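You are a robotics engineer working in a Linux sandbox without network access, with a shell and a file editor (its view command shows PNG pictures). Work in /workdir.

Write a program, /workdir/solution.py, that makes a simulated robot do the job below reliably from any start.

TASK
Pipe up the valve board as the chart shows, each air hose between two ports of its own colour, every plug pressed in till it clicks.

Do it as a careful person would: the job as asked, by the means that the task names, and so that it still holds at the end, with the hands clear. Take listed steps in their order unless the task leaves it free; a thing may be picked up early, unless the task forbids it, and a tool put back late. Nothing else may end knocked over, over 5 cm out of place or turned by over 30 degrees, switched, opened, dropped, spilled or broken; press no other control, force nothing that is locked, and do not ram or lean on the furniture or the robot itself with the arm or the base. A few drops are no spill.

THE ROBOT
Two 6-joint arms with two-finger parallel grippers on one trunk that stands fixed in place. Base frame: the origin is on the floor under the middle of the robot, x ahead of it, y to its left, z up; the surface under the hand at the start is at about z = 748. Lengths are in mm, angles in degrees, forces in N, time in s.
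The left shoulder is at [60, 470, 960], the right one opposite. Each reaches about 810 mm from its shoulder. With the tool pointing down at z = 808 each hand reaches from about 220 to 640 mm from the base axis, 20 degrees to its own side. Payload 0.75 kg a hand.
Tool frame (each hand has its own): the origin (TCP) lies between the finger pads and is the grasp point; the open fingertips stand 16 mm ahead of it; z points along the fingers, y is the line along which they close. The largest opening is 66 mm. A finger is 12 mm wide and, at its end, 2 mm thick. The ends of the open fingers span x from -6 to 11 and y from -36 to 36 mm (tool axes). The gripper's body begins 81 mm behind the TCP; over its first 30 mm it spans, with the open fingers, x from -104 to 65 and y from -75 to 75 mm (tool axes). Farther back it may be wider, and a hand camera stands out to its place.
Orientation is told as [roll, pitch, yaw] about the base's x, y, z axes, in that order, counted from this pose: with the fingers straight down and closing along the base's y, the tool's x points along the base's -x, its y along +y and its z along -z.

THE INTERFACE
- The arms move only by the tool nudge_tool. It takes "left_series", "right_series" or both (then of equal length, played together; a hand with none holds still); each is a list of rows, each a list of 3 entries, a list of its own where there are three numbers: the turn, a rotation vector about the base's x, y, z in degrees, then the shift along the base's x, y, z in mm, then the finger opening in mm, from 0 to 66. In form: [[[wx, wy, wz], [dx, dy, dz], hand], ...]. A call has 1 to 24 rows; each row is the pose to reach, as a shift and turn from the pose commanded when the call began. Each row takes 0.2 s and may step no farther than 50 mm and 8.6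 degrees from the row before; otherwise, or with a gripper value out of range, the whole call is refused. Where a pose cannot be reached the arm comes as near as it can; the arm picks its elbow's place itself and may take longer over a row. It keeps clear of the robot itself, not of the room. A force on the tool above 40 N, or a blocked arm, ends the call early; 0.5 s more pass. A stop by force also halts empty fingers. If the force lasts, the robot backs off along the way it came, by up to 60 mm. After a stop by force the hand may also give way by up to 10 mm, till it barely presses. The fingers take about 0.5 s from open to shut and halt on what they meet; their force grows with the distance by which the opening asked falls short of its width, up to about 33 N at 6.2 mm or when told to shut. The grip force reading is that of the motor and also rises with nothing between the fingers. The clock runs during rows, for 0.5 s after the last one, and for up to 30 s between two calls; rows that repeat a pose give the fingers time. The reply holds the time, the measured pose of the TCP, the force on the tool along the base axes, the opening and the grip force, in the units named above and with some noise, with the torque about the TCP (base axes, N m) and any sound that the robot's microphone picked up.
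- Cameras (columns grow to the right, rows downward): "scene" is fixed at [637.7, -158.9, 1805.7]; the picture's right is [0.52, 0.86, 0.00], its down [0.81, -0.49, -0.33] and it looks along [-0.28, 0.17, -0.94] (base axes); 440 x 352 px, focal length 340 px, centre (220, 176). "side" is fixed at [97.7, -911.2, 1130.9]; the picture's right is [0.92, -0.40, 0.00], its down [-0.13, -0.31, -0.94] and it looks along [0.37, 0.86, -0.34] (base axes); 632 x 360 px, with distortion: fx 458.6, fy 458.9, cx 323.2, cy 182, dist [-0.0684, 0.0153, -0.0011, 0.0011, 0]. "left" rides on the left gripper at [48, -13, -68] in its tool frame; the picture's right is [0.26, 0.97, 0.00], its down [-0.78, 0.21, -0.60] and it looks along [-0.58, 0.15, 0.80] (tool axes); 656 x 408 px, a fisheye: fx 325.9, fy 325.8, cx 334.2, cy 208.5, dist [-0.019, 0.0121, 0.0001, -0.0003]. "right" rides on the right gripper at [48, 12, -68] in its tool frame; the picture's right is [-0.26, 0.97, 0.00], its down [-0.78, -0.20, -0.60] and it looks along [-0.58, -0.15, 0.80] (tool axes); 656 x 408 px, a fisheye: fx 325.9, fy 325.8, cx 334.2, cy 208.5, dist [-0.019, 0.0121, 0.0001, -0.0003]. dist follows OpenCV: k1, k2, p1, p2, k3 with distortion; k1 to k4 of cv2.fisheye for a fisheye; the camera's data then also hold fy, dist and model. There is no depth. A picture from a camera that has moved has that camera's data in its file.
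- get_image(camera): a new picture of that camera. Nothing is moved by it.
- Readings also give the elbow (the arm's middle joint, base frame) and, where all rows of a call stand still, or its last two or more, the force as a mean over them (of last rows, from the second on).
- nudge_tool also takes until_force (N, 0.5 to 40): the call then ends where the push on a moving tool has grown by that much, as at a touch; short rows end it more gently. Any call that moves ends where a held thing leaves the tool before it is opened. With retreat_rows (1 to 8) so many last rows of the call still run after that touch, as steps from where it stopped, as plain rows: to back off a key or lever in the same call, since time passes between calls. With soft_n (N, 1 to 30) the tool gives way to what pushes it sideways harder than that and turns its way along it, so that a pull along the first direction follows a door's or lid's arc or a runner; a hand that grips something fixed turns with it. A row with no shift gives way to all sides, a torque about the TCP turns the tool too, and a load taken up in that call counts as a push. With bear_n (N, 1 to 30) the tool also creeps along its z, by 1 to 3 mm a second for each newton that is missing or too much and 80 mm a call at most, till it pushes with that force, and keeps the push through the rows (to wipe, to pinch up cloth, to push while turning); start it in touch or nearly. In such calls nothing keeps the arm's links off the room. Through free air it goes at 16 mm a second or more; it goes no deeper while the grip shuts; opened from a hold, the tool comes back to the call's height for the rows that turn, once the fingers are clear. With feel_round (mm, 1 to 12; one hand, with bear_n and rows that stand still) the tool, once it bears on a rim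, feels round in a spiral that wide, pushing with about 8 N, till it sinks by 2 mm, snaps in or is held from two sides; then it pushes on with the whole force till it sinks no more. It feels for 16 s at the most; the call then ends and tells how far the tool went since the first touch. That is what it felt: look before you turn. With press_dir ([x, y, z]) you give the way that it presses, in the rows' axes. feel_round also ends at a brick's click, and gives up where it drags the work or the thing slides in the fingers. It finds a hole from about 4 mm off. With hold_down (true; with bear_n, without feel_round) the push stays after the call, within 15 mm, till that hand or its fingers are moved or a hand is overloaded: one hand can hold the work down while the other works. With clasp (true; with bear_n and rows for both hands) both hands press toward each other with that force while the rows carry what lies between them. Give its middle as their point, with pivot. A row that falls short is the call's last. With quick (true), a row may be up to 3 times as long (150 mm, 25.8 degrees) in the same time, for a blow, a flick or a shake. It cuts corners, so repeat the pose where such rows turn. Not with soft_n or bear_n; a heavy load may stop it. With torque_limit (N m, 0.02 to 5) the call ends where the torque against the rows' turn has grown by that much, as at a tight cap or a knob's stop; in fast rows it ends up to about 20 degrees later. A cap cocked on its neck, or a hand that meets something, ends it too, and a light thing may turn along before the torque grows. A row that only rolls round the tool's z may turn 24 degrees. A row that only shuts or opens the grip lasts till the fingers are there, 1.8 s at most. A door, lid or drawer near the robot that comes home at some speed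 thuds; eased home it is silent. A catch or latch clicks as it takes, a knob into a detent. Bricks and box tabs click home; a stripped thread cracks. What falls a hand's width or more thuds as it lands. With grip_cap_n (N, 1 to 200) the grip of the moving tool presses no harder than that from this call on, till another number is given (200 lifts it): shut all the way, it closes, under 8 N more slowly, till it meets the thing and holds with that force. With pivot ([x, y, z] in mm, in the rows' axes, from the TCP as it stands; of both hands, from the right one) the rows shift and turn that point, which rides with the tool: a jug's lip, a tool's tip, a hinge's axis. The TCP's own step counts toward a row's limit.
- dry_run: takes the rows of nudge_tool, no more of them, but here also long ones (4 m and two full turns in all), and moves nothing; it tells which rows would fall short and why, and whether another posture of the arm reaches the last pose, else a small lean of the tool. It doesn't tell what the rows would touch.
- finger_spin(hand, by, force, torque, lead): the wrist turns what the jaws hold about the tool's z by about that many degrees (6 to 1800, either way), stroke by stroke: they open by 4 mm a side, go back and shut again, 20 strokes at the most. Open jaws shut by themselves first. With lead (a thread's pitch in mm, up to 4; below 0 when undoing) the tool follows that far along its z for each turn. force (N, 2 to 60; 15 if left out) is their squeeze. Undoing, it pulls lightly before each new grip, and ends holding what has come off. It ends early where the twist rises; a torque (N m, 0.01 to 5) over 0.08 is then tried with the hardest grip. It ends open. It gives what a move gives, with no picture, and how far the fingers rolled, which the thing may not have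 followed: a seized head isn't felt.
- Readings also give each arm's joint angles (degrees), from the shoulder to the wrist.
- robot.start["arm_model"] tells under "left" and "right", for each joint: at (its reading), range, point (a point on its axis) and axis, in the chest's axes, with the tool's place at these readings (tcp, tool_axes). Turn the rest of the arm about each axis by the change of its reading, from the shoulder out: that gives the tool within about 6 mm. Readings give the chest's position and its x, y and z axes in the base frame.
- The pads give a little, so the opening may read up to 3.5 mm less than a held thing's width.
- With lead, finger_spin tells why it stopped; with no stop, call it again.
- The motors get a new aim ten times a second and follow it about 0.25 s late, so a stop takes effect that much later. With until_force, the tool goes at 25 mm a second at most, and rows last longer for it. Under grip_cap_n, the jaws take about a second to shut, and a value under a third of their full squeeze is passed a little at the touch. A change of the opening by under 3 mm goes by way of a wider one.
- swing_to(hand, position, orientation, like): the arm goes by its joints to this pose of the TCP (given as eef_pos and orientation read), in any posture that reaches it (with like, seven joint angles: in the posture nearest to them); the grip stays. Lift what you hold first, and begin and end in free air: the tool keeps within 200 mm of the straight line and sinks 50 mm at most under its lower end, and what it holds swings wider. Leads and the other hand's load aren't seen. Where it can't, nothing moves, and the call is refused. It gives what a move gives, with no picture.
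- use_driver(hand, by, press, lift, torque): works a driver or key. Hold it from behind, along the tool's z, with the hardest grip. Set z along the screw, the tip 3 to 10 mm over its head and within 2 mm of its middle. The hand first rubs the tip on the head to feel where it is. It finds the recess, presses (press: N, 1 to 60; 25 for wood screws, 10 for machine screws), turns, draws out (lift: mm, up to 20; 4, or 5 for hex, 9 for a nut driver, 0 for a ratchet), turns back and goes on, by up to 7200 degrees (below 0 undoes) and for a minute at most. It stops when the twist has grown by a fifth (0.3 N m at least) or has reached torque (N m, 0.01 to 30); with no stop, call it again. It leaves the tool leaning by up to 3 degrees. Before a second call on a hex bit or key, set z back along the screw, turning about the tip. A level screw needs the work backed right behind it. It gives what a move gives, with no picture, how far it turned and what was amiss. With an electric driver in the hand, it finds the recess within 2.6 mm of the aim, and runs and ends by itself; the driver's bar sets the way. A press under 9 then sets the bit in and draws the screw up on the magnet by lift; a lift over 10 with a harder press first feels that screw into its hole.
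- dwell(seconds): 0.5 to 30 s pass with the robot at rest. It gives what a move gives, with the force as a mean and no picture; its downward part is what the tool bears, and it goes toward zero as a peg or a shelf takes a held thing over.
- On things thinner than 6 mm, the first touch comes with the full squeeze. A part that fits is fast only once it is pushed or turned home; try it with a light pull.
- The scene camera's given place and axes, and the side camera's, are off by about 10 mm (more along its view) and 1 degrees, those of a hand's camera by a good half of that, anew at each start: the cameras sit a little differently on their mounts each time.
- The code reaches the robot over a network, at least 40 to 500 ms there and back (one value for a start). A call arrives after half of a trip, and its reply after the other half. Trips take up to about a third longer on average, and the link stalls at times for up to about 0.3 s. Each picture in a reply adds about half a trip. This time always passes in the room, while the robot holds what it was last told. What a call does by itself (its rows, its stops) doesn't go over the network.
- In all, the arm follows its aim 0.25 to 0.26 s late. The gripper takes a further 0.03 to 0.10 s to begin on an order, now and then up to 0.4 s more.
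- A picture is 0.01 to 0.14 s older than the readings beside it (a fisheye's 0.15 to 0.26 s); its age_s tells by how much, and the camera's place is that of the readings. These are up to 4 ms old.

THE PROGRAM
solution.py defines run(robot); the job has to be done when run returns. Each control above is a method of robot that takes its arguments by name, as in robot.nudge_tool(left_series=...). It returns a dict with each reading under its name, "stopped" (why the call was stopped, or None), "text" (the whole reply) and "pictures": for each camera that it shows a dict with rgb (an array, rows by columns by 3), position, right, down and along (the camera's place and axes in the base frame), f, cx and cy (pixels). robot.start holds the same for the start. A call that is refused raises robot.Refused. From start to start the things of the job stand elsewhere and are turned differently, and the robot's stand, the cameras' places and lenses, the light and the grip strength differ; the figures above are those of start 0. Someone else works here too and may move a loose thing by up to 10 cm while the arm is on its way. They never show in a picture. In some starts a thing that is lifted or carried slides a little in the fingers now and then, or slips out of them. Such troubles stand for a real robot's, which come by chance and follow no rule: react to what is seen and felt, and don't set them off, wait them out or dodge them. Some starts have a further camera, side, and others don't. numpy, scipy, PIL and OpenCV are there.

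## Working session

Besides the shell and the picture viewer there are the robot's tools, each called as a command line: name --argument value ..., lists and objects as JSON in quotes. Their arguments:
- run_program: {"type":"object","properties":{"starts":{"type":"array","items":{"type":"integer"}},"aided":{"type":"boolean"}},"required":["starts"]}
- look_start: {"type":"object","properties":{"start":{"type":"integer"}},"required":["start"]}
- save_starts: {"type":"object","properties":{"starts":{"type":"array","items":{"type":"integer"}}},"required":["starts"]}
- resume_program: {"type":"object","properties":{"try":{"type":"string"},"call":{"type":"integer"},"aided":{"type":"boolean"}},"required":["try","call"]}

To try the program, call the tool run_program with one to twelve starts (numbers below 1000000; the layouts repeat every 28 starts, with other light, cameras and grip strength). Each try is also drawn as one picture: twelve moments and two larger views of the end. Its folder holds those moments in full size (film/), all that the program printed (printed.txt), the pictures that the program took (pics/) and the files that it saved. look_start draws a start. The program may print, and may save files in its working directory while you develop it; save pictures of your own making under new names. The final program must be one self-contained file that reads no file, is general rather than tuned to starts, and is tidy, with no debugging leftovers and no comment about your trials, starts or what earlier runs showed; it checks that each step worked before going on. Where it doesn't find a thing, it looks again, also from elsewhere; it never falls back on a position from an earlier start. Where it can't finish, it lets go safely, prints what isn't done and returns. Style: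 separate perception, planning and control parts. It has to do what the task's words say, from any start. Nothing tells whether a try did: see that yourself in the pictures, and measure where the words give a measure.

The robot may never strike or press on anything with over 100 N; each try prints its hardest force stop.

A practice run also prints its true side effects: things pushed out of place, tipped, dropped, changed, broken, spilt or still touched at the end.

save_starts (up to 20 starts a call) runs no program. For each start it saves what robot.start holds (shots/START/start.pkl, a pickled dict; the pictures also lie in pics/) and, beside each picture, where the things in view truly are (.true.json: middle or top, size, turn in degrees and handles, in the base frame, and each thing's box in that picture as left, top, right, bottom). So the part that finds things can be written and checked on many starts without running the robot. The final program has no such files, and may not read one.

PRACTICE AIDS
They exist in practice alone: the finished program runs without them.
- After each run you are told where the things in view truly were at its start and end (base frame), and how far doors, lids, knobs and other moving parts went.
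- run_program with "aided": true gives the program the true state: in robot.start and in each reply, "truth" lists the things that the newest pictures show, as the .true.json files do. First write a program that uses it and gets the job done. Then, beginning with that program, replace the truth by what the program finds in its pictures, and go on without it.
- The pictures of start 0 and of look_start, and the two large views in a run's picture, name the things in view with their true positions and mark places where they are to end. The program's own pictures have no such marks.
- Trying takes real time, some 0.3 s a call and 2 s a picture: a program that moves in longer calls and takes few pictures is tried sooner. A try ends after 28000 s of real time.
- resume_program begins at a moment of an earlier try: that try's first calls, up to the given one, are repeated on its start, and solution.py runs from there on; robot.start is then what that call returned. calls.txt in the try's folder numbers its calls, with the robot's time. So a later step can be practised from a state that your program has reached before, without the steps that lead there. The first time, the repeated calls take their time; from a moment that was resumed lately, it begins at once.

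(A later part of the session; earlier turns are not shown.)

```bash
cd /workdir; ls; ls runs dev tmp; wc -l dev/*.py; cat dev/geo.py dev/kin.py dev/base.py
```

```text
dev
pics
runs
shots
solution.py
start0
tmp
dev:
am.py
base.py
exp.py
geo.py
kin.py
per0.py
per1.py

runs:
003_start0
004_start0
004_start17
005_start0
006_start0
006_start12
006_start14
006_start22
006_start23
006_start3
006_start5
006_start8

tmp:
a.png
b.png
ba0.pkl
ba0.py
ba1.pkl
ba1.py
ba2.py
mont.py
t1.py
    1 dev/am.py
   50 dev/base.py
   13 dev/exp.py
   53 dev/geo.py
   31 dev/kin.py
   41 dev/per0.py
   92 dev/per1.py
  281 total
import numpy as np, cv2, pickle, json
from scipy.spatial.transform import Rotation as Rot
from scipy.optimize import least_squares
np.set_printoptions(precision=2,suppress=True,linewidth=200)
R0=np.diag([-1.,1,-1])
def rpy2R(o): return Rot.from_euler('xyz',o,degrees=True).as_matrix()@R0
def rv(v): return Rot.from_rotvec(np.array(v,float),degrees=True).as_matrix()
def torv(R): return Rot.from_matrix(R).as_rotvec(degrees=True)
def orth(M):
    u,_,vt=np.linalg.svd(M); return u@vt
class Cam:
    def __init__(s,d):
        s.d=d; s.rgb=d.get('rgb'); s.p=np.array(d['position'],float); s.R=orth(np.array([d['right'],d['down'],d['along']],float).T)
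        s.f=np.array([d['f'],d.get('fy',d['f'])]); s.c=np.array([d['cx'],d['cy']]); s.k=np.array(d.get('dist',[0]*5),float); s.model=d.get('model','pin')
    def moved(s,x):
        c=Cam.__new__(Cam); c.__dict__.update(s.__dict__); c.p=s.p+x[:3]; c.R=rv(x[3:6])@s.R; return c
    def proj(s,P):
        q=(np.asarray(P,float)-s.p)@s.R
        if s.model=='fisheye':
            r=np.hypot(q[...,0],q[...,1])+1e-9; t=np.arctan2(r,q[...,2]); t2=t*t
            td=t*(1+t2*(s.k[0]+t2*(s.k[1]+t2*(s.k[2]+t2*s.k[3]))))
            return q[...,:2]*(td/r)[...,None]*s.f+s.c
        x=q[...,0]/q[...,2]; y=q[...,1]/q[...,2]; r2=x*x+y*y; k=s.k
        g=1+r2*(k[0]+r2*(k[1]+r2*k[4]))
        return np.stack([x*g+2*k[2]*x*y+k[3]*(r2+2*x*x),y*g+k[2]*(r2+2*y*y)+2*k[3]*x*y],-1)*s.f+s.c
    def ray(s,uv):
        m=(np.asarray(uv,float)-s.c)/s.f
        if s.model=='fisheye':
            td=np.linalg.norm(m,axis=-1)+1e-12; t=td.copy()
            for _ in range(6):
                t2=t*t; t=td/(1+t2*(s.k[0]+t2*(s.k[1]+t2*(s.k[2]+t2*s.k[3]))))
            q=np.concatenate([m*(np.sin(t)/td)[...,None],np.cos(t)[...,None]],-1)
        else:
            u=cv2.undistortPoints(m.reshape(-1,1,2),np.eye(3),s.k).reshape(m.shape)
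            q=np.concatenate([u,np.ones(u.shape[:-1]+(1,))],-1); q/=np.linalg.norm(q,axis=-1,keepdims=True)
        return q@s.R.T
    def onz(s,uv,z):
        r=s.ray(uv); return s.p+r*((z-s.p[2])/r[...,2])[...,None]
def load(path):
    d=json.load(open(path+'.json')); d['rgb']=cv2.imread(path+'.png')[...,::-1].copy(); return Cam(d)
def ortho(cam,z,x0,x1,y0,y1,s=2):
    xs=np.arange(x1,x0,-1/s); ys=np.arange(y1,y0,-1/s)
    P=np.stack(list(np.meshgrid(xs,ys,indexing='ij'))+[np.full((len(xs),len(ys)),z)],-1)
    uv=cam.proj(P).astype(np.float32)
    return cv2.remap(cam.rgb,uv[...,0],uv[...,1],cv2.INTER_CUBIC)
def gn(fun,x,it=8,c=2.5,eps=1e-3,nprior=0):
    x=np.array(x,float)
    for k in range(it):
        r=fun(x); J=np.array([(fun(x+eps*e)-r)/eps for e in np.eye(len(x))]).T
        w=1/(1+(r/(c*max(1,2.0**(it/2-k))))**2)
        if nprior: w[-nprior:]=1
        H=J.T@(J*w[:,None]); x=x-np.linalg.solve(H+1e-9*np.eye(len(x)),J.T@(w*r))
    return x
import numpy as np
from scipy.spatial.transform import Rotation as Rot
def rodr(a,t):
    K=np.array([[0,-a[2],a[1]],[a[2],0,-a[0]],[-a[1],a[0],0]]); return np.eye(3)+np.sin(t)*K+(1-np.cos(t))*K@K
class Kin:
    def __init__(s,start,side):
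        m=start['arm_model'][side]; s.idx=[i for i,r in enumerate(m['range']) if r[1]>r[0]]
        o=np.array(start['chest position'])
        s.at=np.array(m['at'])[s.idx]; s.rng=np.array(m['range'])[s.idx]; s.pt=np.array(m['point'])[s.idx]+o
        s.ax=np.array(m['axis'])[s.idx]; s.ax/=np.linalg.norm(s.ax,axis=1)[:,None]
        s.tcp=np.array(m['tcp'])+o; u,_,vt=np.linalg.svd(np.array(m['tool_axes']).T); s.R=u@vt
    def chain(s,q):
        R=np.eye(3); t=np.zeros(3); P=[];A=[]
        for a,p,d in zip(s.ax,s.pt,np.radians(q-s.at)):
            P.append(R@p+t); A.append(R@a); r=rodr(a,d); t=t+R@(p-r@p); R=R@r
        return R@s.tcp+t,R@s.R,np.array(P),np.array(A)
    def fk(s,q): return s.chain(q)[:2]
    def jac(s,q):
        p,R,P,A=s.chain(q); return np.vstack([np.cross(A,p-P).T*np.pi/180,A.T])
    def ik(s,p,R,q,it=40):
        q=np.array(q,float); W=np.array([1,1,1,3,3,3.])
        for _ in range(it):
            p1,R1,P,A=s.chain(q); e=np.r_[p-p1,Rot.from_matrix(R@R1.T).as_rotvec(degrees=True)]*W
            if np.abs(e).max()<1e-3: break
            J=np.vstack([np.cross(A,p1-P).T*np.pi/180,A.T])*W[:,None]
            d=np.linalg.solve(J.T@J+1e-3*np.eye(6),J.T@e); q+=d*min(1,20/np.abs(d).max())
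        return q,np.abs(e).max()
def tool_frame(az,theta,mode):
    """az: azimuth of the tool's z; theta: its angle below the horizontal; mode +1 camera up, -1 camera down"""
    a,t=np.radians([az,theta]); h=np.array([np.cos(a),np.sin(a),0]); up=np.array([0,0,1.])
    z=h*np.cos(t)-up*np.sin(t); x=mode*(h*np.sin(t)+up*np.cos(t)); return np.array([x,np.cross(z,x),z]).T
import time
LOG=[]; MOV=[]
class Arm:
    def __init__(s,robot,side):
        s.r=robot; s.side=side; s.last=robot.start; s.K=Kin(robot.start,side) if 'arm_model' in robot.start else Kin(pickle.loads(AM),side)
        s.p=np.array(robot.start[side+'_eef_pos']); s.R=rpy2R(robot.start[side+'_orientation']); s.w=min(66,robot.start[side+'_width'])
    def meas(s): return np.array(s.last[s.side+'_eef_pos']), rpy2R(s.last[s.side+'_orientation'])
    def q(s): return np.array(s.last[s.side+'_joint angles'])[s.K.idx]
    def show(s,t):
        mp,mR=s.meas(); L=s.last; MOV.append((s.side,s.p,s.R,{k:v for k,v in L.items() if k not in('pictures',)}))
        extra=[l for l in L['text'].split('\n') if not l.startswith(('left','right','chest','time_s'))]
        print(s.side,'t',L['time_s'],'wall %.1f'%(time.time()-t),'cmd',s.p.round(1),'err',(mp-s.p).round(1),torv(mR@s.R.T).round(1),'F',L[s.side+'_contact_force'],'w',L[s.side+'_width'],L[s.side+'_finger_force'],'q',s.q(),'stop',L['stopped'],extra)
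    def swing(s,p,R,like=None):
        t=time.time(); kw={} if like is None else dict(like=[float(v) for v in np.insert(like,2,0)])
        s.last=s.r.swing_to(hand=s.side,position=[float(v) for v in p],orientation=[float(v) for v in Rot.from_matrix(R@R0).as_euler('xyz',degrees=True)],**kw)
        s.p,s.R=np.array(p,float),R; s.show(t)
    def go(s,p=None,R=None,w=None,step=40,astep=8,hold=0,**kw):
        p=s.p if p is None else np.array(p,float); R=s.R if R is None else R; w=s.w if w is None else w
        d=p-s.p; a=torv(R@s.R.T)
        n=int(max(1,np.ceil(np.linalg.norm(d)/step),np.ceil(np.linalg.norm(a)/astep)))
        m=24-hold
        while n>m:
            f=m/n; s.go(s.p+d*f*0.999,rv(a*f*0.999)@s.R,w,step,astep)
            d=p-s.p; a=torv(R@s.R.T)
            n=int(max(1,np.ceil(np.linalg.norm(d)/step),np.ceil(np.linalg.norm(a)/astep)))
        rows=[[list(a*k/n),list(d*k/n),float(w)] for k in range(1,n+1)]
        rows+= [rows[-1]]*hold
        t=time.time()
        s.last=s.r.nudge_tool(**{s.side+'_series':rows},**kw)
        s.p,s.R,s.w=p,R,w
        s.show(t)
        return s.last
    def fine(s,p,R,n=3,tol=1.0,**kw):
        for k in range(n):
            mp,mR=s.meas()
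            if np.linalg.norm(mp-p)<tol: break
            s.go(s.p+p-mp,R@mR.T@s.R,**kw)
def snap(robot,cam,tag='',arm=None):
    r=robot.get_image(camera=cam); LOG.append((tag,cam,r,None if arm is None else {k:v for k,v in arm.last.items() if k!='pictures'})); print('pic',len(LOG)-1,cam,tag); return Cam(r['pictures'][cam])
def dump(): pickle.dump((LOG,MOV),open('log.pkl','wb'))
def barrel(cam,near,z=746,col='yellow',rad=25):
    near=np.array(near,float); x0,y0=near[0],near[1]
    o=ortho(cam,z,x0-50,x0+50,y0-50,y0+50,3); hsv=cv2.cvtColor(o,cv2.COLOR_RGB2HSV)
    lo,hi={'yellow':(15,35),'blue':(100,120)}[col]
    m=((hsv[...,0]>lo)&(hsv[...,0]<hi)&(hsv[...,1]>100)&(hsv[...,2]>60)).astype(np.uint8)
    m=cv2.morphologyEx(m,cv2.MORPH_CLOSE,np.ones((5,5),np.uint8))
    m=cv2.morphologyEx(m,cv2.MORPH_OPEN,cv2.getStructuringElement(cv2.MORPH_ELLIPSE,(27,27)))
    n,l,st,ce=cv2.connectedComponentsWithStats(m)
    P=np.array([[x0+50-c[1]/3,y0+50-c[0]/3,z] for c in ce[1:]]); print('barrels',P,st[1:,4]/9)
    return P[np.argmin(np.linalg.norm(P-near,axis=1))]
```

```bash
cd /workdir; cat dev/per0.py dev/per1.py dev/exp.py; tail -80 solution.py
```

```text
def tint(rgb):
    r,g,b=[rgb[...,i].astype(np.float32) for i in range(3)]
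    return {'red':r-np.maximum(g,b),'yellow':np.minimum(r,g*1.15)-b-np.maximum(0,0.75*r-g)*2,'blue':b-np.maximum(r,0.5*(r+g)+0*g)-np.maximum(0,g-b)*2}
def ring_marks(cam,z,box,s=1.5):
    x0,x1,y0,y1=box; o=ortho(cam,z,x0,x1,y0,y1,s); T=tint(o); V=o.max(2).astype(np.float32)
    n=int(11*s); yy,xx=np.mgrid[-n:n+1,-n:n+1]; r=np.hypot(xx,yy)/s
    def k(m): m=m.astype(np.float32); return m/m.sum()
    out=[]
    for c,t in T.items():
        t=np.clip(t/(V+25),0,0.5)
        ang=np.arctan2(yy,xx)
        ring=np.min([cv2.filter2D(t,-1,k((r>4.2)&(r<6.3)&(np.cos(ang-a)>0.5))) for a in np.arange(4)*np.pi/2],0)
        sc=ring-cv2.filter2D(t,-1,k(r<2.6))
        pk=(sc==cv2.dilate(sc,np.ones((13,13))))&(sc>0.05)
        for i,j in zip(*np.nonzero(pk)): out.append((c,np.array([x1-i/s,y1-j/s,z]),sc[i,j]))
    return out
PORTS={'P':(536.5,78.6,'red'),'1A':(536.3,33.7,'blue'),'1B':(535.8,-11,'yellow'),'2A':(535.8,-55.4,'blue'),'2B':(535.3,-100,'yellow'),'3A':(535.3,-144.7,'blue'),'3B':(535,-189,'yellow'),
 'CLb':(418.7,-92.7,'blue'),'CLy':(419.4,-169.8,'yellow'),'DOb':(419,89.6,'blue'),'DOy':(419.4,12,'yellow'),'REG':(334.9,50.5,'red'),'SHb':(335,-52.9,'blue'),'SHy':(335.6,-128.9,'yellow')}
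NAMES=list(PORTS); COL=[PORTS[n][2] for n in NAMES]
MODEL=np.array([[PORTS[n][0]-440,PORTS[n][1]+55,0] for n in NAMES])*0.97
def match_board(marks):
    if len(marks)<4: return None
    marks=sorted(marks,key=lambda m:-m[2])[:30]
    Z=np.array([m[1][0]+1j*m[1][1] for m in marks]); M=MODEL[:,0]+1j*MODEL[:,1]
    same=np.array([[c==m[0] for m in marks] for c in COL]); I,J=np.nonzero(same); best=(0,None)
    for a in range(len(I)):
        for b in range(a):
            dm=M[I[a]]-M[I[b]]
            if abs(dm)<70: continue
            s=(Z[J[a]]-Z[J[b]])/dm
            if abs(np.angle(s))>0.6 or not 0.85<abs(s)<1.15: continue
            D=np.where(same,np.abs((Z[J[a]]+s*(M-M[I[a]]))[:,None]-Z),1e3); d=D.min(1); sc=np.maximum(0,1-(d/10)**2).sum()
            if sc>best[0]: best=(sc,[(i,marks[D[i].argmin()][1]) for i in np.nonzero(d<10)[0]])
    return best[1]
def edges(img,uv,nrm,reach):
    t=np.arange(-reach-1,reach+1.01,0.5); P=(uv[:,None]+nrm[:,None]*t[None,:,None]).astype(np.float32)
    tg=np.stack([-nrm[:,1],nrm[:,0]],1)[:,None].astype(np.float32)
    v=sum(cv2.remap(img,(P+k*tg)[...,0],(P+k*tg)[...,1],cv2.INTER_LINEAR,borderMode=cv2.BORDER_REPLICATE) for k in(-0.7,0,0.7))/3
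    g=(v[:,:-2]-v[:,2:]); tt=t[1:-1]
    i=np.argmax((g*np.exp(-0.5*(tt/reach)**2))[:,1:-1],1)+1; n=np.arange(len(g)); a,b,c=g[n,i-1],g[n,i],g[n,i+1]
    return tt[i]+0.5*np.clip(0.5*(a-c)/np.minimum(a-2*b+c,-1e-6),-1,1),b
PORTS={'P':(93,135,'red'),'1A':(93,90,'blue'),'1B':(93,45,'yellow'),'2A':(93,0,'blue'),'2B':(93,-45,'yellow'),'3A':(93,-90,'blue'),'3B':(93,-135,'yellow'),
 'CLb':(-24.2,-37.3,'blue'),'CLy':(-24.2,-115.1,'yellow'),'DOb':(-24.2,145.9,'blue'),'DOy':(-24.2,68.3,'yellow'),'REG':(-108.8,107.1,'red'),'SHb':(-108.8,3.7,'blue'),'SHy':(-108.8,-73.9,'yellow')}
NAMES=list(PORTS); COL=[PORTS[n][2] for n in NAMES]
MODEL=np.array([[PORTS[n][0],PORTS[n][1],0.] for n in NAMES])
UP=np.array([0,0,1.])
CAP=[(0,6.7),(-1.1,7.6),(-2.8,7.75),(-4.5,6.5)]; HOLE=4.1
def unit(v): return v/np.linalg.norm(v,axis=-1,keepdims=True)
def circle(c,axis,r,n=32):
    u=unit(np.cross(axis,[0.6,0.8,0] if abs(axis[2])>0.7 else UP)); v=np.cross(axis,u); a=np.arange(n)*2*np.pi/n
    return c+r*(np.outer(np.cos(a),u)+np.outer(np.sin(a),v))
def outline(cam,P,n):
    uv=cam.proj(P); h=cv2.convexHull(uv.astype(np.float32),returnPoints=False).ravel(); h=np.r_[h,h[0]]
    s=np.r_[0,np.cumsum(np.linalg.norm(np.diff(uv[h],axis=0),axis=1))]
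    def at(t): return np.stack([np.interp(t%s[-1],s,P[h,k]) for k in range(3)],1)
    t=np.arange(n)*s[-1]/n; Q=at(t); d=unit(cam.proj(at(t+1))-cam.proj(at(t-1))); q=cam.proj(Q); nrm=np.c_[d[:,1],-d[:,0]]
    return Q,nrm*np.sign(((q-q.mean(0))*nrm).sum())
def cap_points(p,cap=None): return np.vstack([circle(p+h*UP,UP,r) for h,r in (cap or CAP)])
def inside(cam,uv,m=4): return (uv[...,0]>m)&(uv[...,0]<cam.rgb.shape[1]-m)&(uv[...,1]>m)&(uv[...,1]<cam.rgb.shape[0]-m)
def maps(cam):
    if not hasattr(cam,'T'):
        im=cv2.GaussianBlur(cam.rgb.astype(np.float32),(0,0),0.6); cam.T=tint(im); V=im.max(2); cam.V=V; cam.N={c:np.clip(t/(V+20),0,0.45) for c,t in cam.T.items()}
    return cam.T,cam.N
def cap_candidates(cam,p,col,reach):
    T,N=maps(cam); uv=cam.proj(cap_points(p)); c=uv.mean(0); h=int(np.abs(uv-c).max()*1.5)+3; R=int(reach)
    if not inside(cam,c,-R/2) or h>80: return []
    m=np.zeros((2*h+1,2*h+1),np.uint8); cv2.fillConvexPoly(m,cv2.convexHull(((uv-c+h)*16).astype(np.int32)),1,shift=4)
    k=max(2,h//4); band=cv2.dilate(m,cv2.getStructuringElement(cv2.MORPH_ELLIPSE,(2*k+1,2*k+1)))-m
    cv2.fillConvexPoly(m,cv2.convexHull(((cam.proj(circle(p,UP,HOLE))-c+h)*16).astype(np.int32)),0,shift=4)
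    t=(m/m.sum()-band/band.sum()).astype(np.float32)
    M=np.float32([[1,0,h+R-c[0]],[0,1,h+R-c[1]]]); patch=cv2.warpAffine(N[col],M,(2*(h+R)+1,)*2)
    sc=cv2.matchTemplate(patch,t,cv2.TM_CCORR); pk=(sc==cv2.dilate(sc,np.ones((9,9))))&(sc>0.12)
    out=[(sc[i,j],cam.proj(p)+[j-R,i-R]) for i,j in zip(*np.nonzero(pk))]
    return sorted(out,key=lambda o:-o[0])[:3]
def fit_camera(cam,W,sig_p=5.,sig_r=2.,dbg=None,cap=None,plugged=()):
    T,N=maps(cam); sig=np.array([sig_p]*3+[sig_r]*3)
    cand=[]
    for k,p in enumerate(W):
        d=np.linalg.norm(p-cam.p)
        if (p-cam.p)@cam.R[:,2]<0.3*d: continue
        for s,uv in cap_candidates(cam,p,COL[k],min(70,2.5*cam.f[0]*np.hypot(sig_p/d,np.radians(sig_r)))): cand.append((k,s,uv,d))
    if not cand: return None
    K=np.array([c[0] for c in cand]); S=np.array([c[1] for c in cand]); UV=np.array([c[2] for c in cand]); tol=np.array([1.5+cam.f[0]*1.2/c[3] for c in cand])
    u0=cam.proj(W[K]); J=np.stack([(cam.moved(e*0.01).proj(W[K])-u0)/0.01 for e in np.diag(sig)],-1); E=UV-u0
    def solve(I):
        A=(J[I]/(0.5*tol[I,None,None])).reshape(-1,6); return np.linalg.solve(A.T@A+np.eye(6),A.T@(E[I]/(0.5*tol[I,None])).ravel())
    best=(-1,None,None); import itertools
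    for I in itertools.chain(([i] for i in range(len(K))),itertools.combinations(range(len(K)),2)):
        I=list(I)
        if len(set(K[I]))<len(I): continue
        for g in(3,1.5,1):
            x=solve(I); e=np.linalg.norm(J@x-E,axis=1)/tol; I=[i for i in np.nonzero(e<g)[0] if e[i]==e[K==K[i]].min()]
            if not I: break
        sc=sum(min(S[i],0.3)/0.3*(1-0.5*e[i]**2) for i in I)-0.05*x@x
        if I and sc>best[0]: best=(sc,I,x)
    if best[1] is None: return None
    I=best[1]; x=gn(lambda x:np.r_[((cam.moved(x*sig).proj(W[K[I]])-UV[I])/(0.5*tol[I,None])).ravel(),x],best[2],it=3,nprior=6)
    for reach in(4,2.5,2):
        c=cam.moved(x*sig); Ps=[];Ns=[];Us=[];Ws=[];ids=[]
        for k in K[I]:
            Q,n=outline(c,cap_points(W[k],cap),24)
            if k not in plugged:
                Q2,n2=outline(c,circle(W[k],UP,HOLE),12); Q=np.vstack([Q,Q2]); n=np.vstack([n,-n2])
            uv=c.proj(Q); d,g=edges(T[COL[k]],uv,n,reach); w=np.clip(g/max(np.percentile(g,75),5),0,1)**1.5*inside(cam,uv)
            Ps.append(Q);Ns.append(n);Us.append(uv+n*d[:,None]);Ws.append(w);ids+=[k]*len(Q)
        Ps,Ns,Us,Ws=map(np.concatenate,(Ps,Ns,Us,Ws))
        f=lambda x:np.r_[((cam.moved(x*sig).proj(Ps)-Us)*Ns).sum(1)*Ws/0.8,x]
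        x=gn(f,x,it=3,c=1.0,nprior=6)
    c=cam.moved(x*sig); c.x=x*sig; c.used=K[I]; r=f(x); c.rms=np.sqrt((r[:-6]**2).sum()/(Ws**2).sum())*0.8; c.fit=(Ps,Ns,Us,Ws,np.array(ids))
    Jx=np.array([(f(x+1e-3*e)-r)/1e-3 for e in np.eye(6)]).T; c.cov=np.linalg.inv(Jx.T@Jx)*np.outer(sig,sig)
    return c
BARREL_R,BARREL_L,NOSE=6.0,19.0,24.0
def barrel_contour(cam,c,a,R=None,L=None):
    R=R or BARREL_R; L=L or BARREL_L
    e=cam.p-c; w=e-a*(e@a); dist=np.linalg.norm(w); w/=dist; u=np.cross(a,w); lim=np.arccos(min(1,R/dist))
    ring=lambda s,t:c+a*s+R*(np.outer(np.cos(t),w)+np.outer(np.sin(t),u))
    t=np.linspace(-1,1,11)*lim*0.75; s=np.linspace(-0.38,0.38,9)*L
    parts=[(ring(L/2,t),a*np.ones((11,1)))]
    if e@a<-L/2-0.2*dist: tt=np.r_[np.linspace(1.7,2.2,4),-np.linspace(1.7,2.2,4)]; parts.append((ring(-L/2,tt),ring(-L/2,tt)-(c-a*L/2)))
    else: parts.append((ring(-L/2,t),-a*np.ones((11,1))))
    for sg in(1,-1): parts.append((ring(0,np.array([sg*lim]))+np.outer(s,a),sg*u*np.ones((9,1))))
    Q=np.vstack([p[0] for p in parts]); out=np.vstack([p[1] for p in parts]); part=np.concatenate([[i]*len(p[0]) for i,p in enumerate(parts)])
    rad=Q-c-np.outer((Q-c)@a,a); tg=np.where((part<2)[:,None],np.cross(a,rad),a)
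    uv=cam.proj(Q); d=unit(cam.proj(Q+0.05*unit(tg))-uv); n=np.c_[d[:,1],-d[:,0]]; n*=np.sign(((cam.proj(Q+0.05*unit(out))-uv)*n).sum(1))[:,None]
    return Q,n,part
def fit_plug(cam,col,c0,a0,sig_p,sig_r,reaches=(8,5,3,2),R=None,L=None):
    T,N=maps(cam); sig=np.r_[np.ones(3)*sig_p,np.ones(3)*sig_r]; x=np.zeros(6)
    for reach in reaches:
        c=c0+x[:3]*sig[:3]; Rm=rv(x[3:]*sig[3:]); Q,n,part=barrel_contour(cam,c,Rm@a0,R,L); loc=(Q-c)@Rm
        uv=cam.proj(Q); d,g=edges(N[col] if reach>3 else T[col]/(cv2.dilate(T[col],np.ones((7,7))).clip(0)+10),uv,n,reach); w=np.clip(g/max(np.percentile(g,60),0.02),0,1)*inside(cam,uv); U=uv+n*d[:,None]
        f=lambda x:np.r_[((cam.proj(c0+x[:3]*sig[:3]+loc@rv(x[3:]*sig[3:]).T)-U)*n).sum(1)*w/0.8,x]
        x=gn(f,x,it=3,c=max(1,reach/3),nprior=6)
    return c0+x[:3]*sig[:3],rv(x[3:]*sig[3:])@a0,(U,w,f(x)[:-6])
def measure(robot,L,W,k,pl,corr):
    cam=snap(robot,L.side,'hover',L); mp,mR=L.meas()
    c=fit_camera(cam.moved(corr),W,4,1.5); corr=corr+c.x
    pc,pa,_=fit_plug(cam,COL[k],mp+mR@pl[0],mR@pl[1],4,4)
    pl=(mR.T@(pc-mp),mR.T@pa)
    D=c.R@cam.R.T
    port=cam.p+D.T@(W[k]-c.p); down=D.T@-UP
    tip=pc+pa*NOSE
    print('corr',corr,len(c.used),round(c.rms,2),'plug',pl,'tip-port',D@(tip-port),'axis',D@pa)
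    return pl,corr,port,down
def hoverpose(L,pl,port,down,h):
    mp,mR=L.meas(); a=mR@pl[1]; ax=np.cross(a,down); R=rv(unit(ax)*np.degrees(np.arcsin(np.linalg.norm(ax))))@mR
    return port-down*h-R@(pl[0]+pl[1]*NOSE),R
    u0=cam.proj(W[K]); J=np.stack([(cam.moved(e*0.01).proj(W[K])-u0)/0.01 for e in np.diag(sig)],-1); E=UV-u0
    def solve(I):
        A=(J[I]/(0.5*tol[I,None,None])).reshape(-1,6); return np.linalg.solve(A.T@A+np.eye(6),A.T@(E[I]/(0.5*tol[I,None])).ravel())
    best=(-1,None,None); import itertools
    for I in itertools.chain(([i] for i in range(len(K))),itertools.combinations(range(len(K)),2)):
        I=list(I)
        if len(set(K[I]))<len(I): continue
        for g in(3,1.5,1):
            x=solve(I); e=np.linalg.norm(J@x-E,axis=1)/tol; I=[i for i in np.nonzero(e<g)[0] if e[i]==e[K==K[i]].min()]
            if not I: break
        sc=sum(min(S[i],0.3)/0.3*(1-0.5*e[i]**2) for i in I)-0.05*x@x
        if I and sc>best[0]: best=(sc,I,x)
    if best[1] is None: return None
    I=best[1]; x=gn(lambda x:np.r_[((cam.moved(x*sig).proj(W[K[I]])-UV[I])/(0.5*tol[I,None])).ravel(),x],best[2],it=3,nprior=6)
    for reach in(4,2.5,2):
        c=cam.moved(x*sig); Ps=[];Ns=[];Us=[];Ws=[];ids=[]
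        for k in K[I]:
            Q,n=outline(c,cap_points(W[k],cap),24)
            if k not in plugged:
                Q2,n2=outline(c,circle(W[k],UP,HOLE),12); Q=np.vstack([Q,Q2]); n=np.vstack([n,-n2])
            uv=c.proj(Q); d,g=edges(T[COL[k]],uv,n,reach); w=np.clip(g/max(np.percentile(g,75),5),0,1)**1.5*inside(cam,uv)
            Ps.append(Q);Ns.append(n);Us.append(uv+n*d[:,None]);Ws.append(w);ids+=[k]*len(Q)
        Ps,Ns,Us,Ws=map(np.concatenate,(Ps,Ns,Us,Ws))
        f=lambda x:np.r_[((cam.moved(x*sig).proj(Ps)-Us)*Ns).sum(1)*Ws/0.8,x]
        x=gn(f,x,it=3,c=1.0,nprior=6)
    c=cam.moved(x*sig); c.x=x*sig; c.used=K[I]; r=f(x); c.rms=np.sqrt((r[:-6]**2).sum()/(Ws**2).sum())*0.8; c.fit=(Ps,Ns,Us,Ws,np.array(ids))
    Jx=np.array([(f(x+1e-3*e)-r)/1e-3 for e in np.eye(6)]).T; c.cov=np.linalg.inv(Jx.T@Jx)*np.outer(sig,sig)
    return c
BARREL_R,BARREL_L,NOSE=6.0,19.0,24.0
def barrel_contour(cam,c,a,R=None,L=None):
    R=R or BARREL_R; L=L or BARREL_L
    e=cam.p-c; w=e-a*(e@a); dist=np.linalg.norm(w); w/=dist; u=np.cross(a,w); lim=np.arccos(min(1,R/dist))
    ring=lambda s,t:c+a*s+R*(np.outer(np.cos(t),w)+np.outer(np.sin(t),u))
    t=np.linspace(-1,1,11)*lim*0.75; s=np.linspace(-0.38,0.38,9)*L
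    parts=[(ring(L/2,t),a*np.ones((11,1)))]
    if e@a<-L/2-0.2*dist: tt=np.r_[np.linspace(1.7,2.2,4),-np.linspace(1.7,2.2,4)]; parts.append((ring(-L/2,tt),ring(-L/2,tt)-(c-a*L/2)))
    else: parts.append((ring(-L/2,t),-a*np.ones((11,1))))
    for sg in(1,-1): parts.append((ring(0,np.array([sg*lim]))+np.outer(s,a),sg*u*np.ones((9,1))))
    Q=np.vstack([p[0] for p in parts]); out=np.vstack([p[1] for p in parts]); part=np.concatenate([[i]*len(p[0]) for i,p in enumerate(parts)])
    rad=Q-c-np.outer((Q-c)@a,a); tg=np.where((part<2)[:,None],np.cross(a,rad),a)
    uv=cam.proj(Q); d=unit(cam.proj(Q+0.05*unit(tg))-uv); n=np.c_[d[:,1],-d[:,0]]; n*=np.sign(((cam.proj(Q+0.05*unit(out))-uv)*n).sum(1))[:,None]
    return Q,n,part
def fit_plug(cam,col,c0,a0,sig_p,sig_r,reaches=(8,5,3,2),R=None,L=None):
    T,N=maps(cam); sig=np.r_[np.ones(3)*sig_p,np.ones(3)*sig_r]; x=np.zeros(6)
    for reach in reaches:
        c=c0+x[:3]*sig[:3]; Rm=rv(x[3:]*sig[3:]); Q,n,part=barrel_contour(cam,c,Rm@a0,R,L); loc=(Q-c)@Rm
        uv=cam.proj(Q); d,g=edges(N[col] if reach>3 else T[col]/(cv2.dilate(T[col],np.ones((7,7))).clip(0)+10),uv,n,reach); w=np.clip(g/max(np.percentile(g,60),0.02),0,1)*inside(cam,uv); U=uv+n*d[:,None]
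        f=lambda x:np.r_[((cam.proj(c0+x[:3]*sig[:3]+loc@rv(x[3:]*sig[3:]).T)-U)*n).sum(1)*w/0.8,x]
        x=gn(f,x,it=3,c=max(1,reach/3),nprior=6)
    return c0+x[:3]*sig[:3],rv(x[3:]*sig[3:])@a0,(U,w,f(x)[:-6])
def ik6(K,p,R):
    best=None
    for q4 in(-90,0,90):
      for q5 in(45,-45):
        q,e=K.ik(np.array(p,float),R,[K.at[0],35,85,q4,q5,0]); q[3:]=(q[3:]+180)%360-180
        if e<0.01 and (q>K.rng[:,0]+3).all() and (q<K.rng[:,1]-3).all():
            c=abs(q[3])+0.3*abs(q[5])+(q[4]<0)*60
            if best is None or c<best[0]: best=(c,q)
    return None if best is None else best[1]
def run(robot):
    A={s:Arm(robot,s) for s in('left','right')}
    cam=Cam(robot.start['pictures']['right']); m=match_board(ring_marks(cam,790,(200,750,-320,320)))
    B=np.mean([p-MODEL[k] for k,p in m],0); print('board',B)
    for s,sg in(('left',1),('right',-1)):
        a=A[s]; a.swing([300,sg*380,1000],R0); a.go(w=13)
    for s,sg in(('left',1),('right',-1)):
        a=A[s]
        for tx,ty,h,az,el,mode in[(0,20,200,0,90,-1),(0,60,130,-45,90,-1),(40,60,120,-60,60,-1),(-60,60,90,-20,40,-1),(-20,60,80,-90,40,-1),(60,20,90,-75,38,-1),(60,60,70,-10,38,-1),(-80,0,80,-30,38,-1),(-80,40,70,-100,38,-1),(-20,0,70,-50,55,-1),(0,90,110,-90,55,1),(-60,60,100,-120,55,1),(40,90,100,-60,55,1)]:
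            p=B+[tx,sg*ty,h]; R=tool_frame(sg*az,el,mode); q=ik6(a.K,p,R)
            if q is None: print('skip',p); continue
            try: a.swing(p+[0,0,25],R,like=q)
            except robot.Refused as e: print('refused',e); continue
            a.go(p,step=12); snap(robot,s,'cal',a)
        p=B+[40,sg*60,120]; R=tool_frame(-sg*15,40,-1); q=ik6(a.K,p,R); a.swing(p,R,like=q); print('STAIRS',len(MOV))
        st=np.array([0.1,0.4,0.25,0.25,0.25,0.25])
        for k,d in enumerate([1]*6+[-1]*11+[1]*11):
            q=q+d*st; a.go(*a.K.fk(q))
            if k in(5,16,27): a.go(hold=4); snap(robot,s,'stair',a)
        a.swing([300,sg*380,1000],R0)
    dump()
```

View /workdir/start0/pics/000_scene.png

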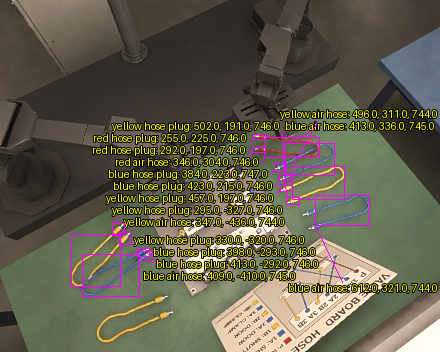

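View /workdir/start0/pics/000_right.png

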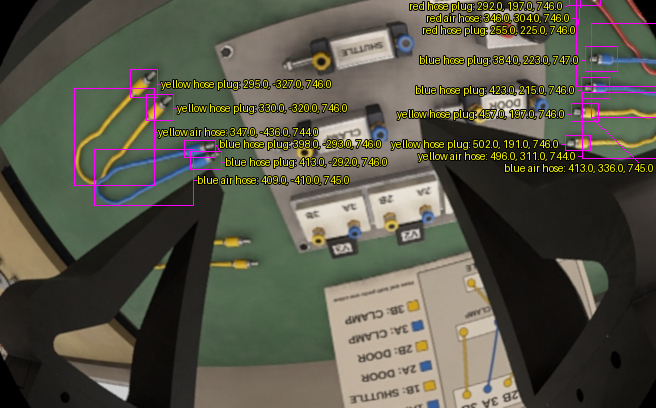

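View /workdir/start0/pics/000_side.png

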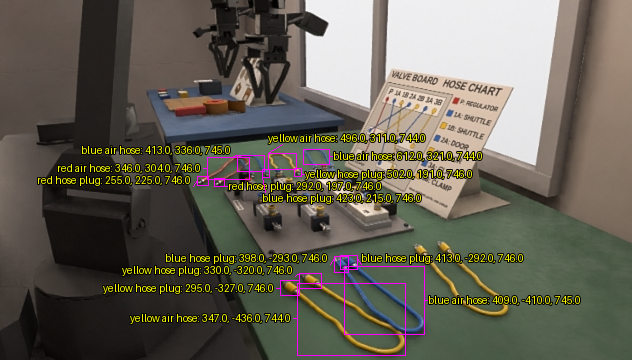

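```bash
cd /workdir; cat shots/0/pics/*scene*.true.json | head -c 5000; ls runs/006_start3 runs/006_start3/pics | head -80; cat tmp/mont.py
```

```text
{"time_s": 0.0, "things": [{"name": "red air hose", "centre": [346.0, 304.0, 746.0], "corners": [[270.0, 244.0, 746.0], [307.0, 216.0, 746.0], [407.0, 354.0, 746.0], [382.0, 378.0, 751.0]], "top_z": 751.0, "box": [265, 137, 319, 157]}, {"name": "red hose plug", "centre": [255.0, 225.0, 746.0], "size": [14.0, 12.0, 38.0], "yaw": -39.0, "tilt": 90, "foot_top_z": [737.0, 756.0], "box": [253, 134, 266, 139]}, {"name": "red hose plug", "centre": [292.0, 197.0, 746.0], "size": [14.0, 12.0, 38.0], "yaw": -37.0, "tilt": 90, "foot_top_z": [737.0, 756.0], "box": [252, 147, 265, 152]}, {"name": "blue air hose", "centre": [413.0, 336.0, 745.0], "corners": [[385.0, 247.0, 748.0], [425.0, 239.0, 746.0], [437.0, 410.0, 743.0], [399.0, 413.0, 743.0]], "top_z": 749.0, "box": [285, 143, 334, 175]}, {"name": "blue hose plug", "centre": [384.0, 223.0, 747.0], "size": [14.0, 12.0, 38.0], "yaw": -10.0, "tilt": 85, "foot_top_z": [736.0, 757.0], "box": [274, 163, 286, 170]}, {"name": "blue hose plug", "centre": [423.0, 215.0, 746.0], "size": [14.0, 12.0, 38.0], "yaw": -5.0, "tilt": 90, "foot_top_z": [737.0, 755.0], "box": [279, 174, 291, 181]}, {"name": "yellow air hose", "centre": [347.0, -436.0, 744.0], "corners": [[301.0, -350.0, 746.0], [353.0, -512.0, 743.0], [389.0, -503.0, 743.0], [338.0, -343.0, 746.0]], "top_z": 746.0, "box": [71, 234, 120, 286]}, {"name": "yellow hose plug", "centre": [295.0, -327.0, 746.0], "size": [14.0, 12.0, 38.0], "yaw": 16.0, "tilt": 90, "foot_top_z": [737.0, 755.0], "box": [112, 223, 124, 235]}, {"name": "yellow hose plug", "centre": [330.0, -320.0, 746.0], "size": [14.0, 12.0, 38.0], "yaw": 19.0, "tilt": 90, "foot_top_z":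 [737.0, 755.0], "box": [119, 232, 130, 244]}, {"name": "blue air hose", "centre": [409.0, -410.0, 745.0], "corners": [[397.0, -317.0, 746.0], [400.0, -495.0, 749.0], [429.0, -487.0, 745.0], [416.0, -316.0, 746.0]], "top_z": 749.0, "box": [82, 254, 139, 296]}, {"name": "blue hose plug", "centre": [398.0, -293.0, 746.0], "size": [14.0, 12.0, 38.0], "yaw": -4.0, "tilt": 90, "foot_top_z": [737.0, 755.0], "box": [136, 248, 149, 256]}, {"name": "blue hose plug", "centre": [413.0, -292.0, 746.0], "size": [14.0, 12.0, 38.0], "yaw": 6.0, "tilt": 90, "foot_top_z": [737.0, 755.0], "box": [139, 251, 152, 261]}, {"name": "yellow air hose", "centre": [496.0, 311.0, 744.0], "corners": [[460.0, 221.0, 746.0], [506.0, 214.0, 746.0], [524.0, 385.0, 743.0], [489.0, 394.0, 743.0]], "top_z": 746.0, "box": [292, 166, 344, 199]}, {"name": "yellow hose plug", "centre": [457.0, 197.0, 746.0], "size": [14.0, 12.0, 38.0], "yaw": -8.0, "tilt": 90, "foot_top_z": [737.0, 755.0], "box": [280, 185, 292, 191]}, {"name": "yellow hose plug", "centre": [502.0, 191.0, 746.0], "size": [14.0, 12.0, 38.0], "yaw": -8.0, "tilt": 90, "foot_top_z": [737.0, 755.0], "box": [286, 197, 299, 204]}, {"name": "blue air hose", "centre": [612.0, 321.0, 744.0], "corners": [[568.0, 236.0, 746.0], [613.0, 225.0, 746.0], [646.0, 393.0, 743.0], [608.0, 398.0, 743.0]], "top_z": 746.0, "box": [315, 195, 369, 225]}]}runs/006_start3:
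calls.txt
film
film.png
log.pkl
pics
printed.txt
solution.py

runs/006_start3/pics:
000_left.json
000_left.png
000_right.json
000_right.png
000_scene.json
000_scene.png
000_side.json
000_side.png
009_left.json
009_left.png
012_left.json
012_left.png
016_left.json
016_left.png
020_left.json
020_left.png
024_left.json
024_left.png
028_left.json
028_left.png
031_left.json
031_left.png
035_left.json
035_left.png
039_left.json
039_left.png
042_left.json
042_left.png
046_left.json
046_left.png
050_left.json
050_left.png
061_left.json
061_left.png
076_left.json
076_left.png
092_left.json
092_left.png
098_right.json
098_right.png
101_right.json
101_right.png
105_right.json
105_right.png
109_right.json
109_right.png
112_right.json
112_right.png
116_right.json
116_right.png
119_right.json
119_right.png
123_right.json
123_right.png
126_right.json
126_right.png
130_right.json
130_right.png
133_right.json
133_right.png
137_right.json
137_right.png
147_right.json
147_right.png
161_right.json
161_right.png
176_right.json
176_right.png
import sys, cv2, numpy as np
def mont(ims, cols, scale=1.0):
    ims=[cv2.resize(i,None,fx=scale,fy=scale,interpolation=cv2.INTER_CUBIC if scale>1 else cv2.INTER_AREA) for i in ims]
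    h=max(i.shape[0] for i in ims); w=max(i.shape[1] for i in ims)
    rows=(len(ims)+cols-1)//cols
    out=np.zeros((rows*h,cols*w,3),np.uint8)
    for k,i in enumerate(ims):
        if i.ndim==2: i=cv2.cvtColor(i,cv2.COLOR_GRAY2BGR)
        r,c=divmod(k,cols); out[r*h:r*h+i.shape[0],c*w:c*w+i.shape[1]]=i
    return out
if __name__=='__main__':
    out,cols,scale=sys.argv[1],int(sys.argv[2]),float(sys.argv[3])
    cv2.imwrite(out,mont([cv2.imread(f) for f in sys.argv[4:]],cols,scale))
```

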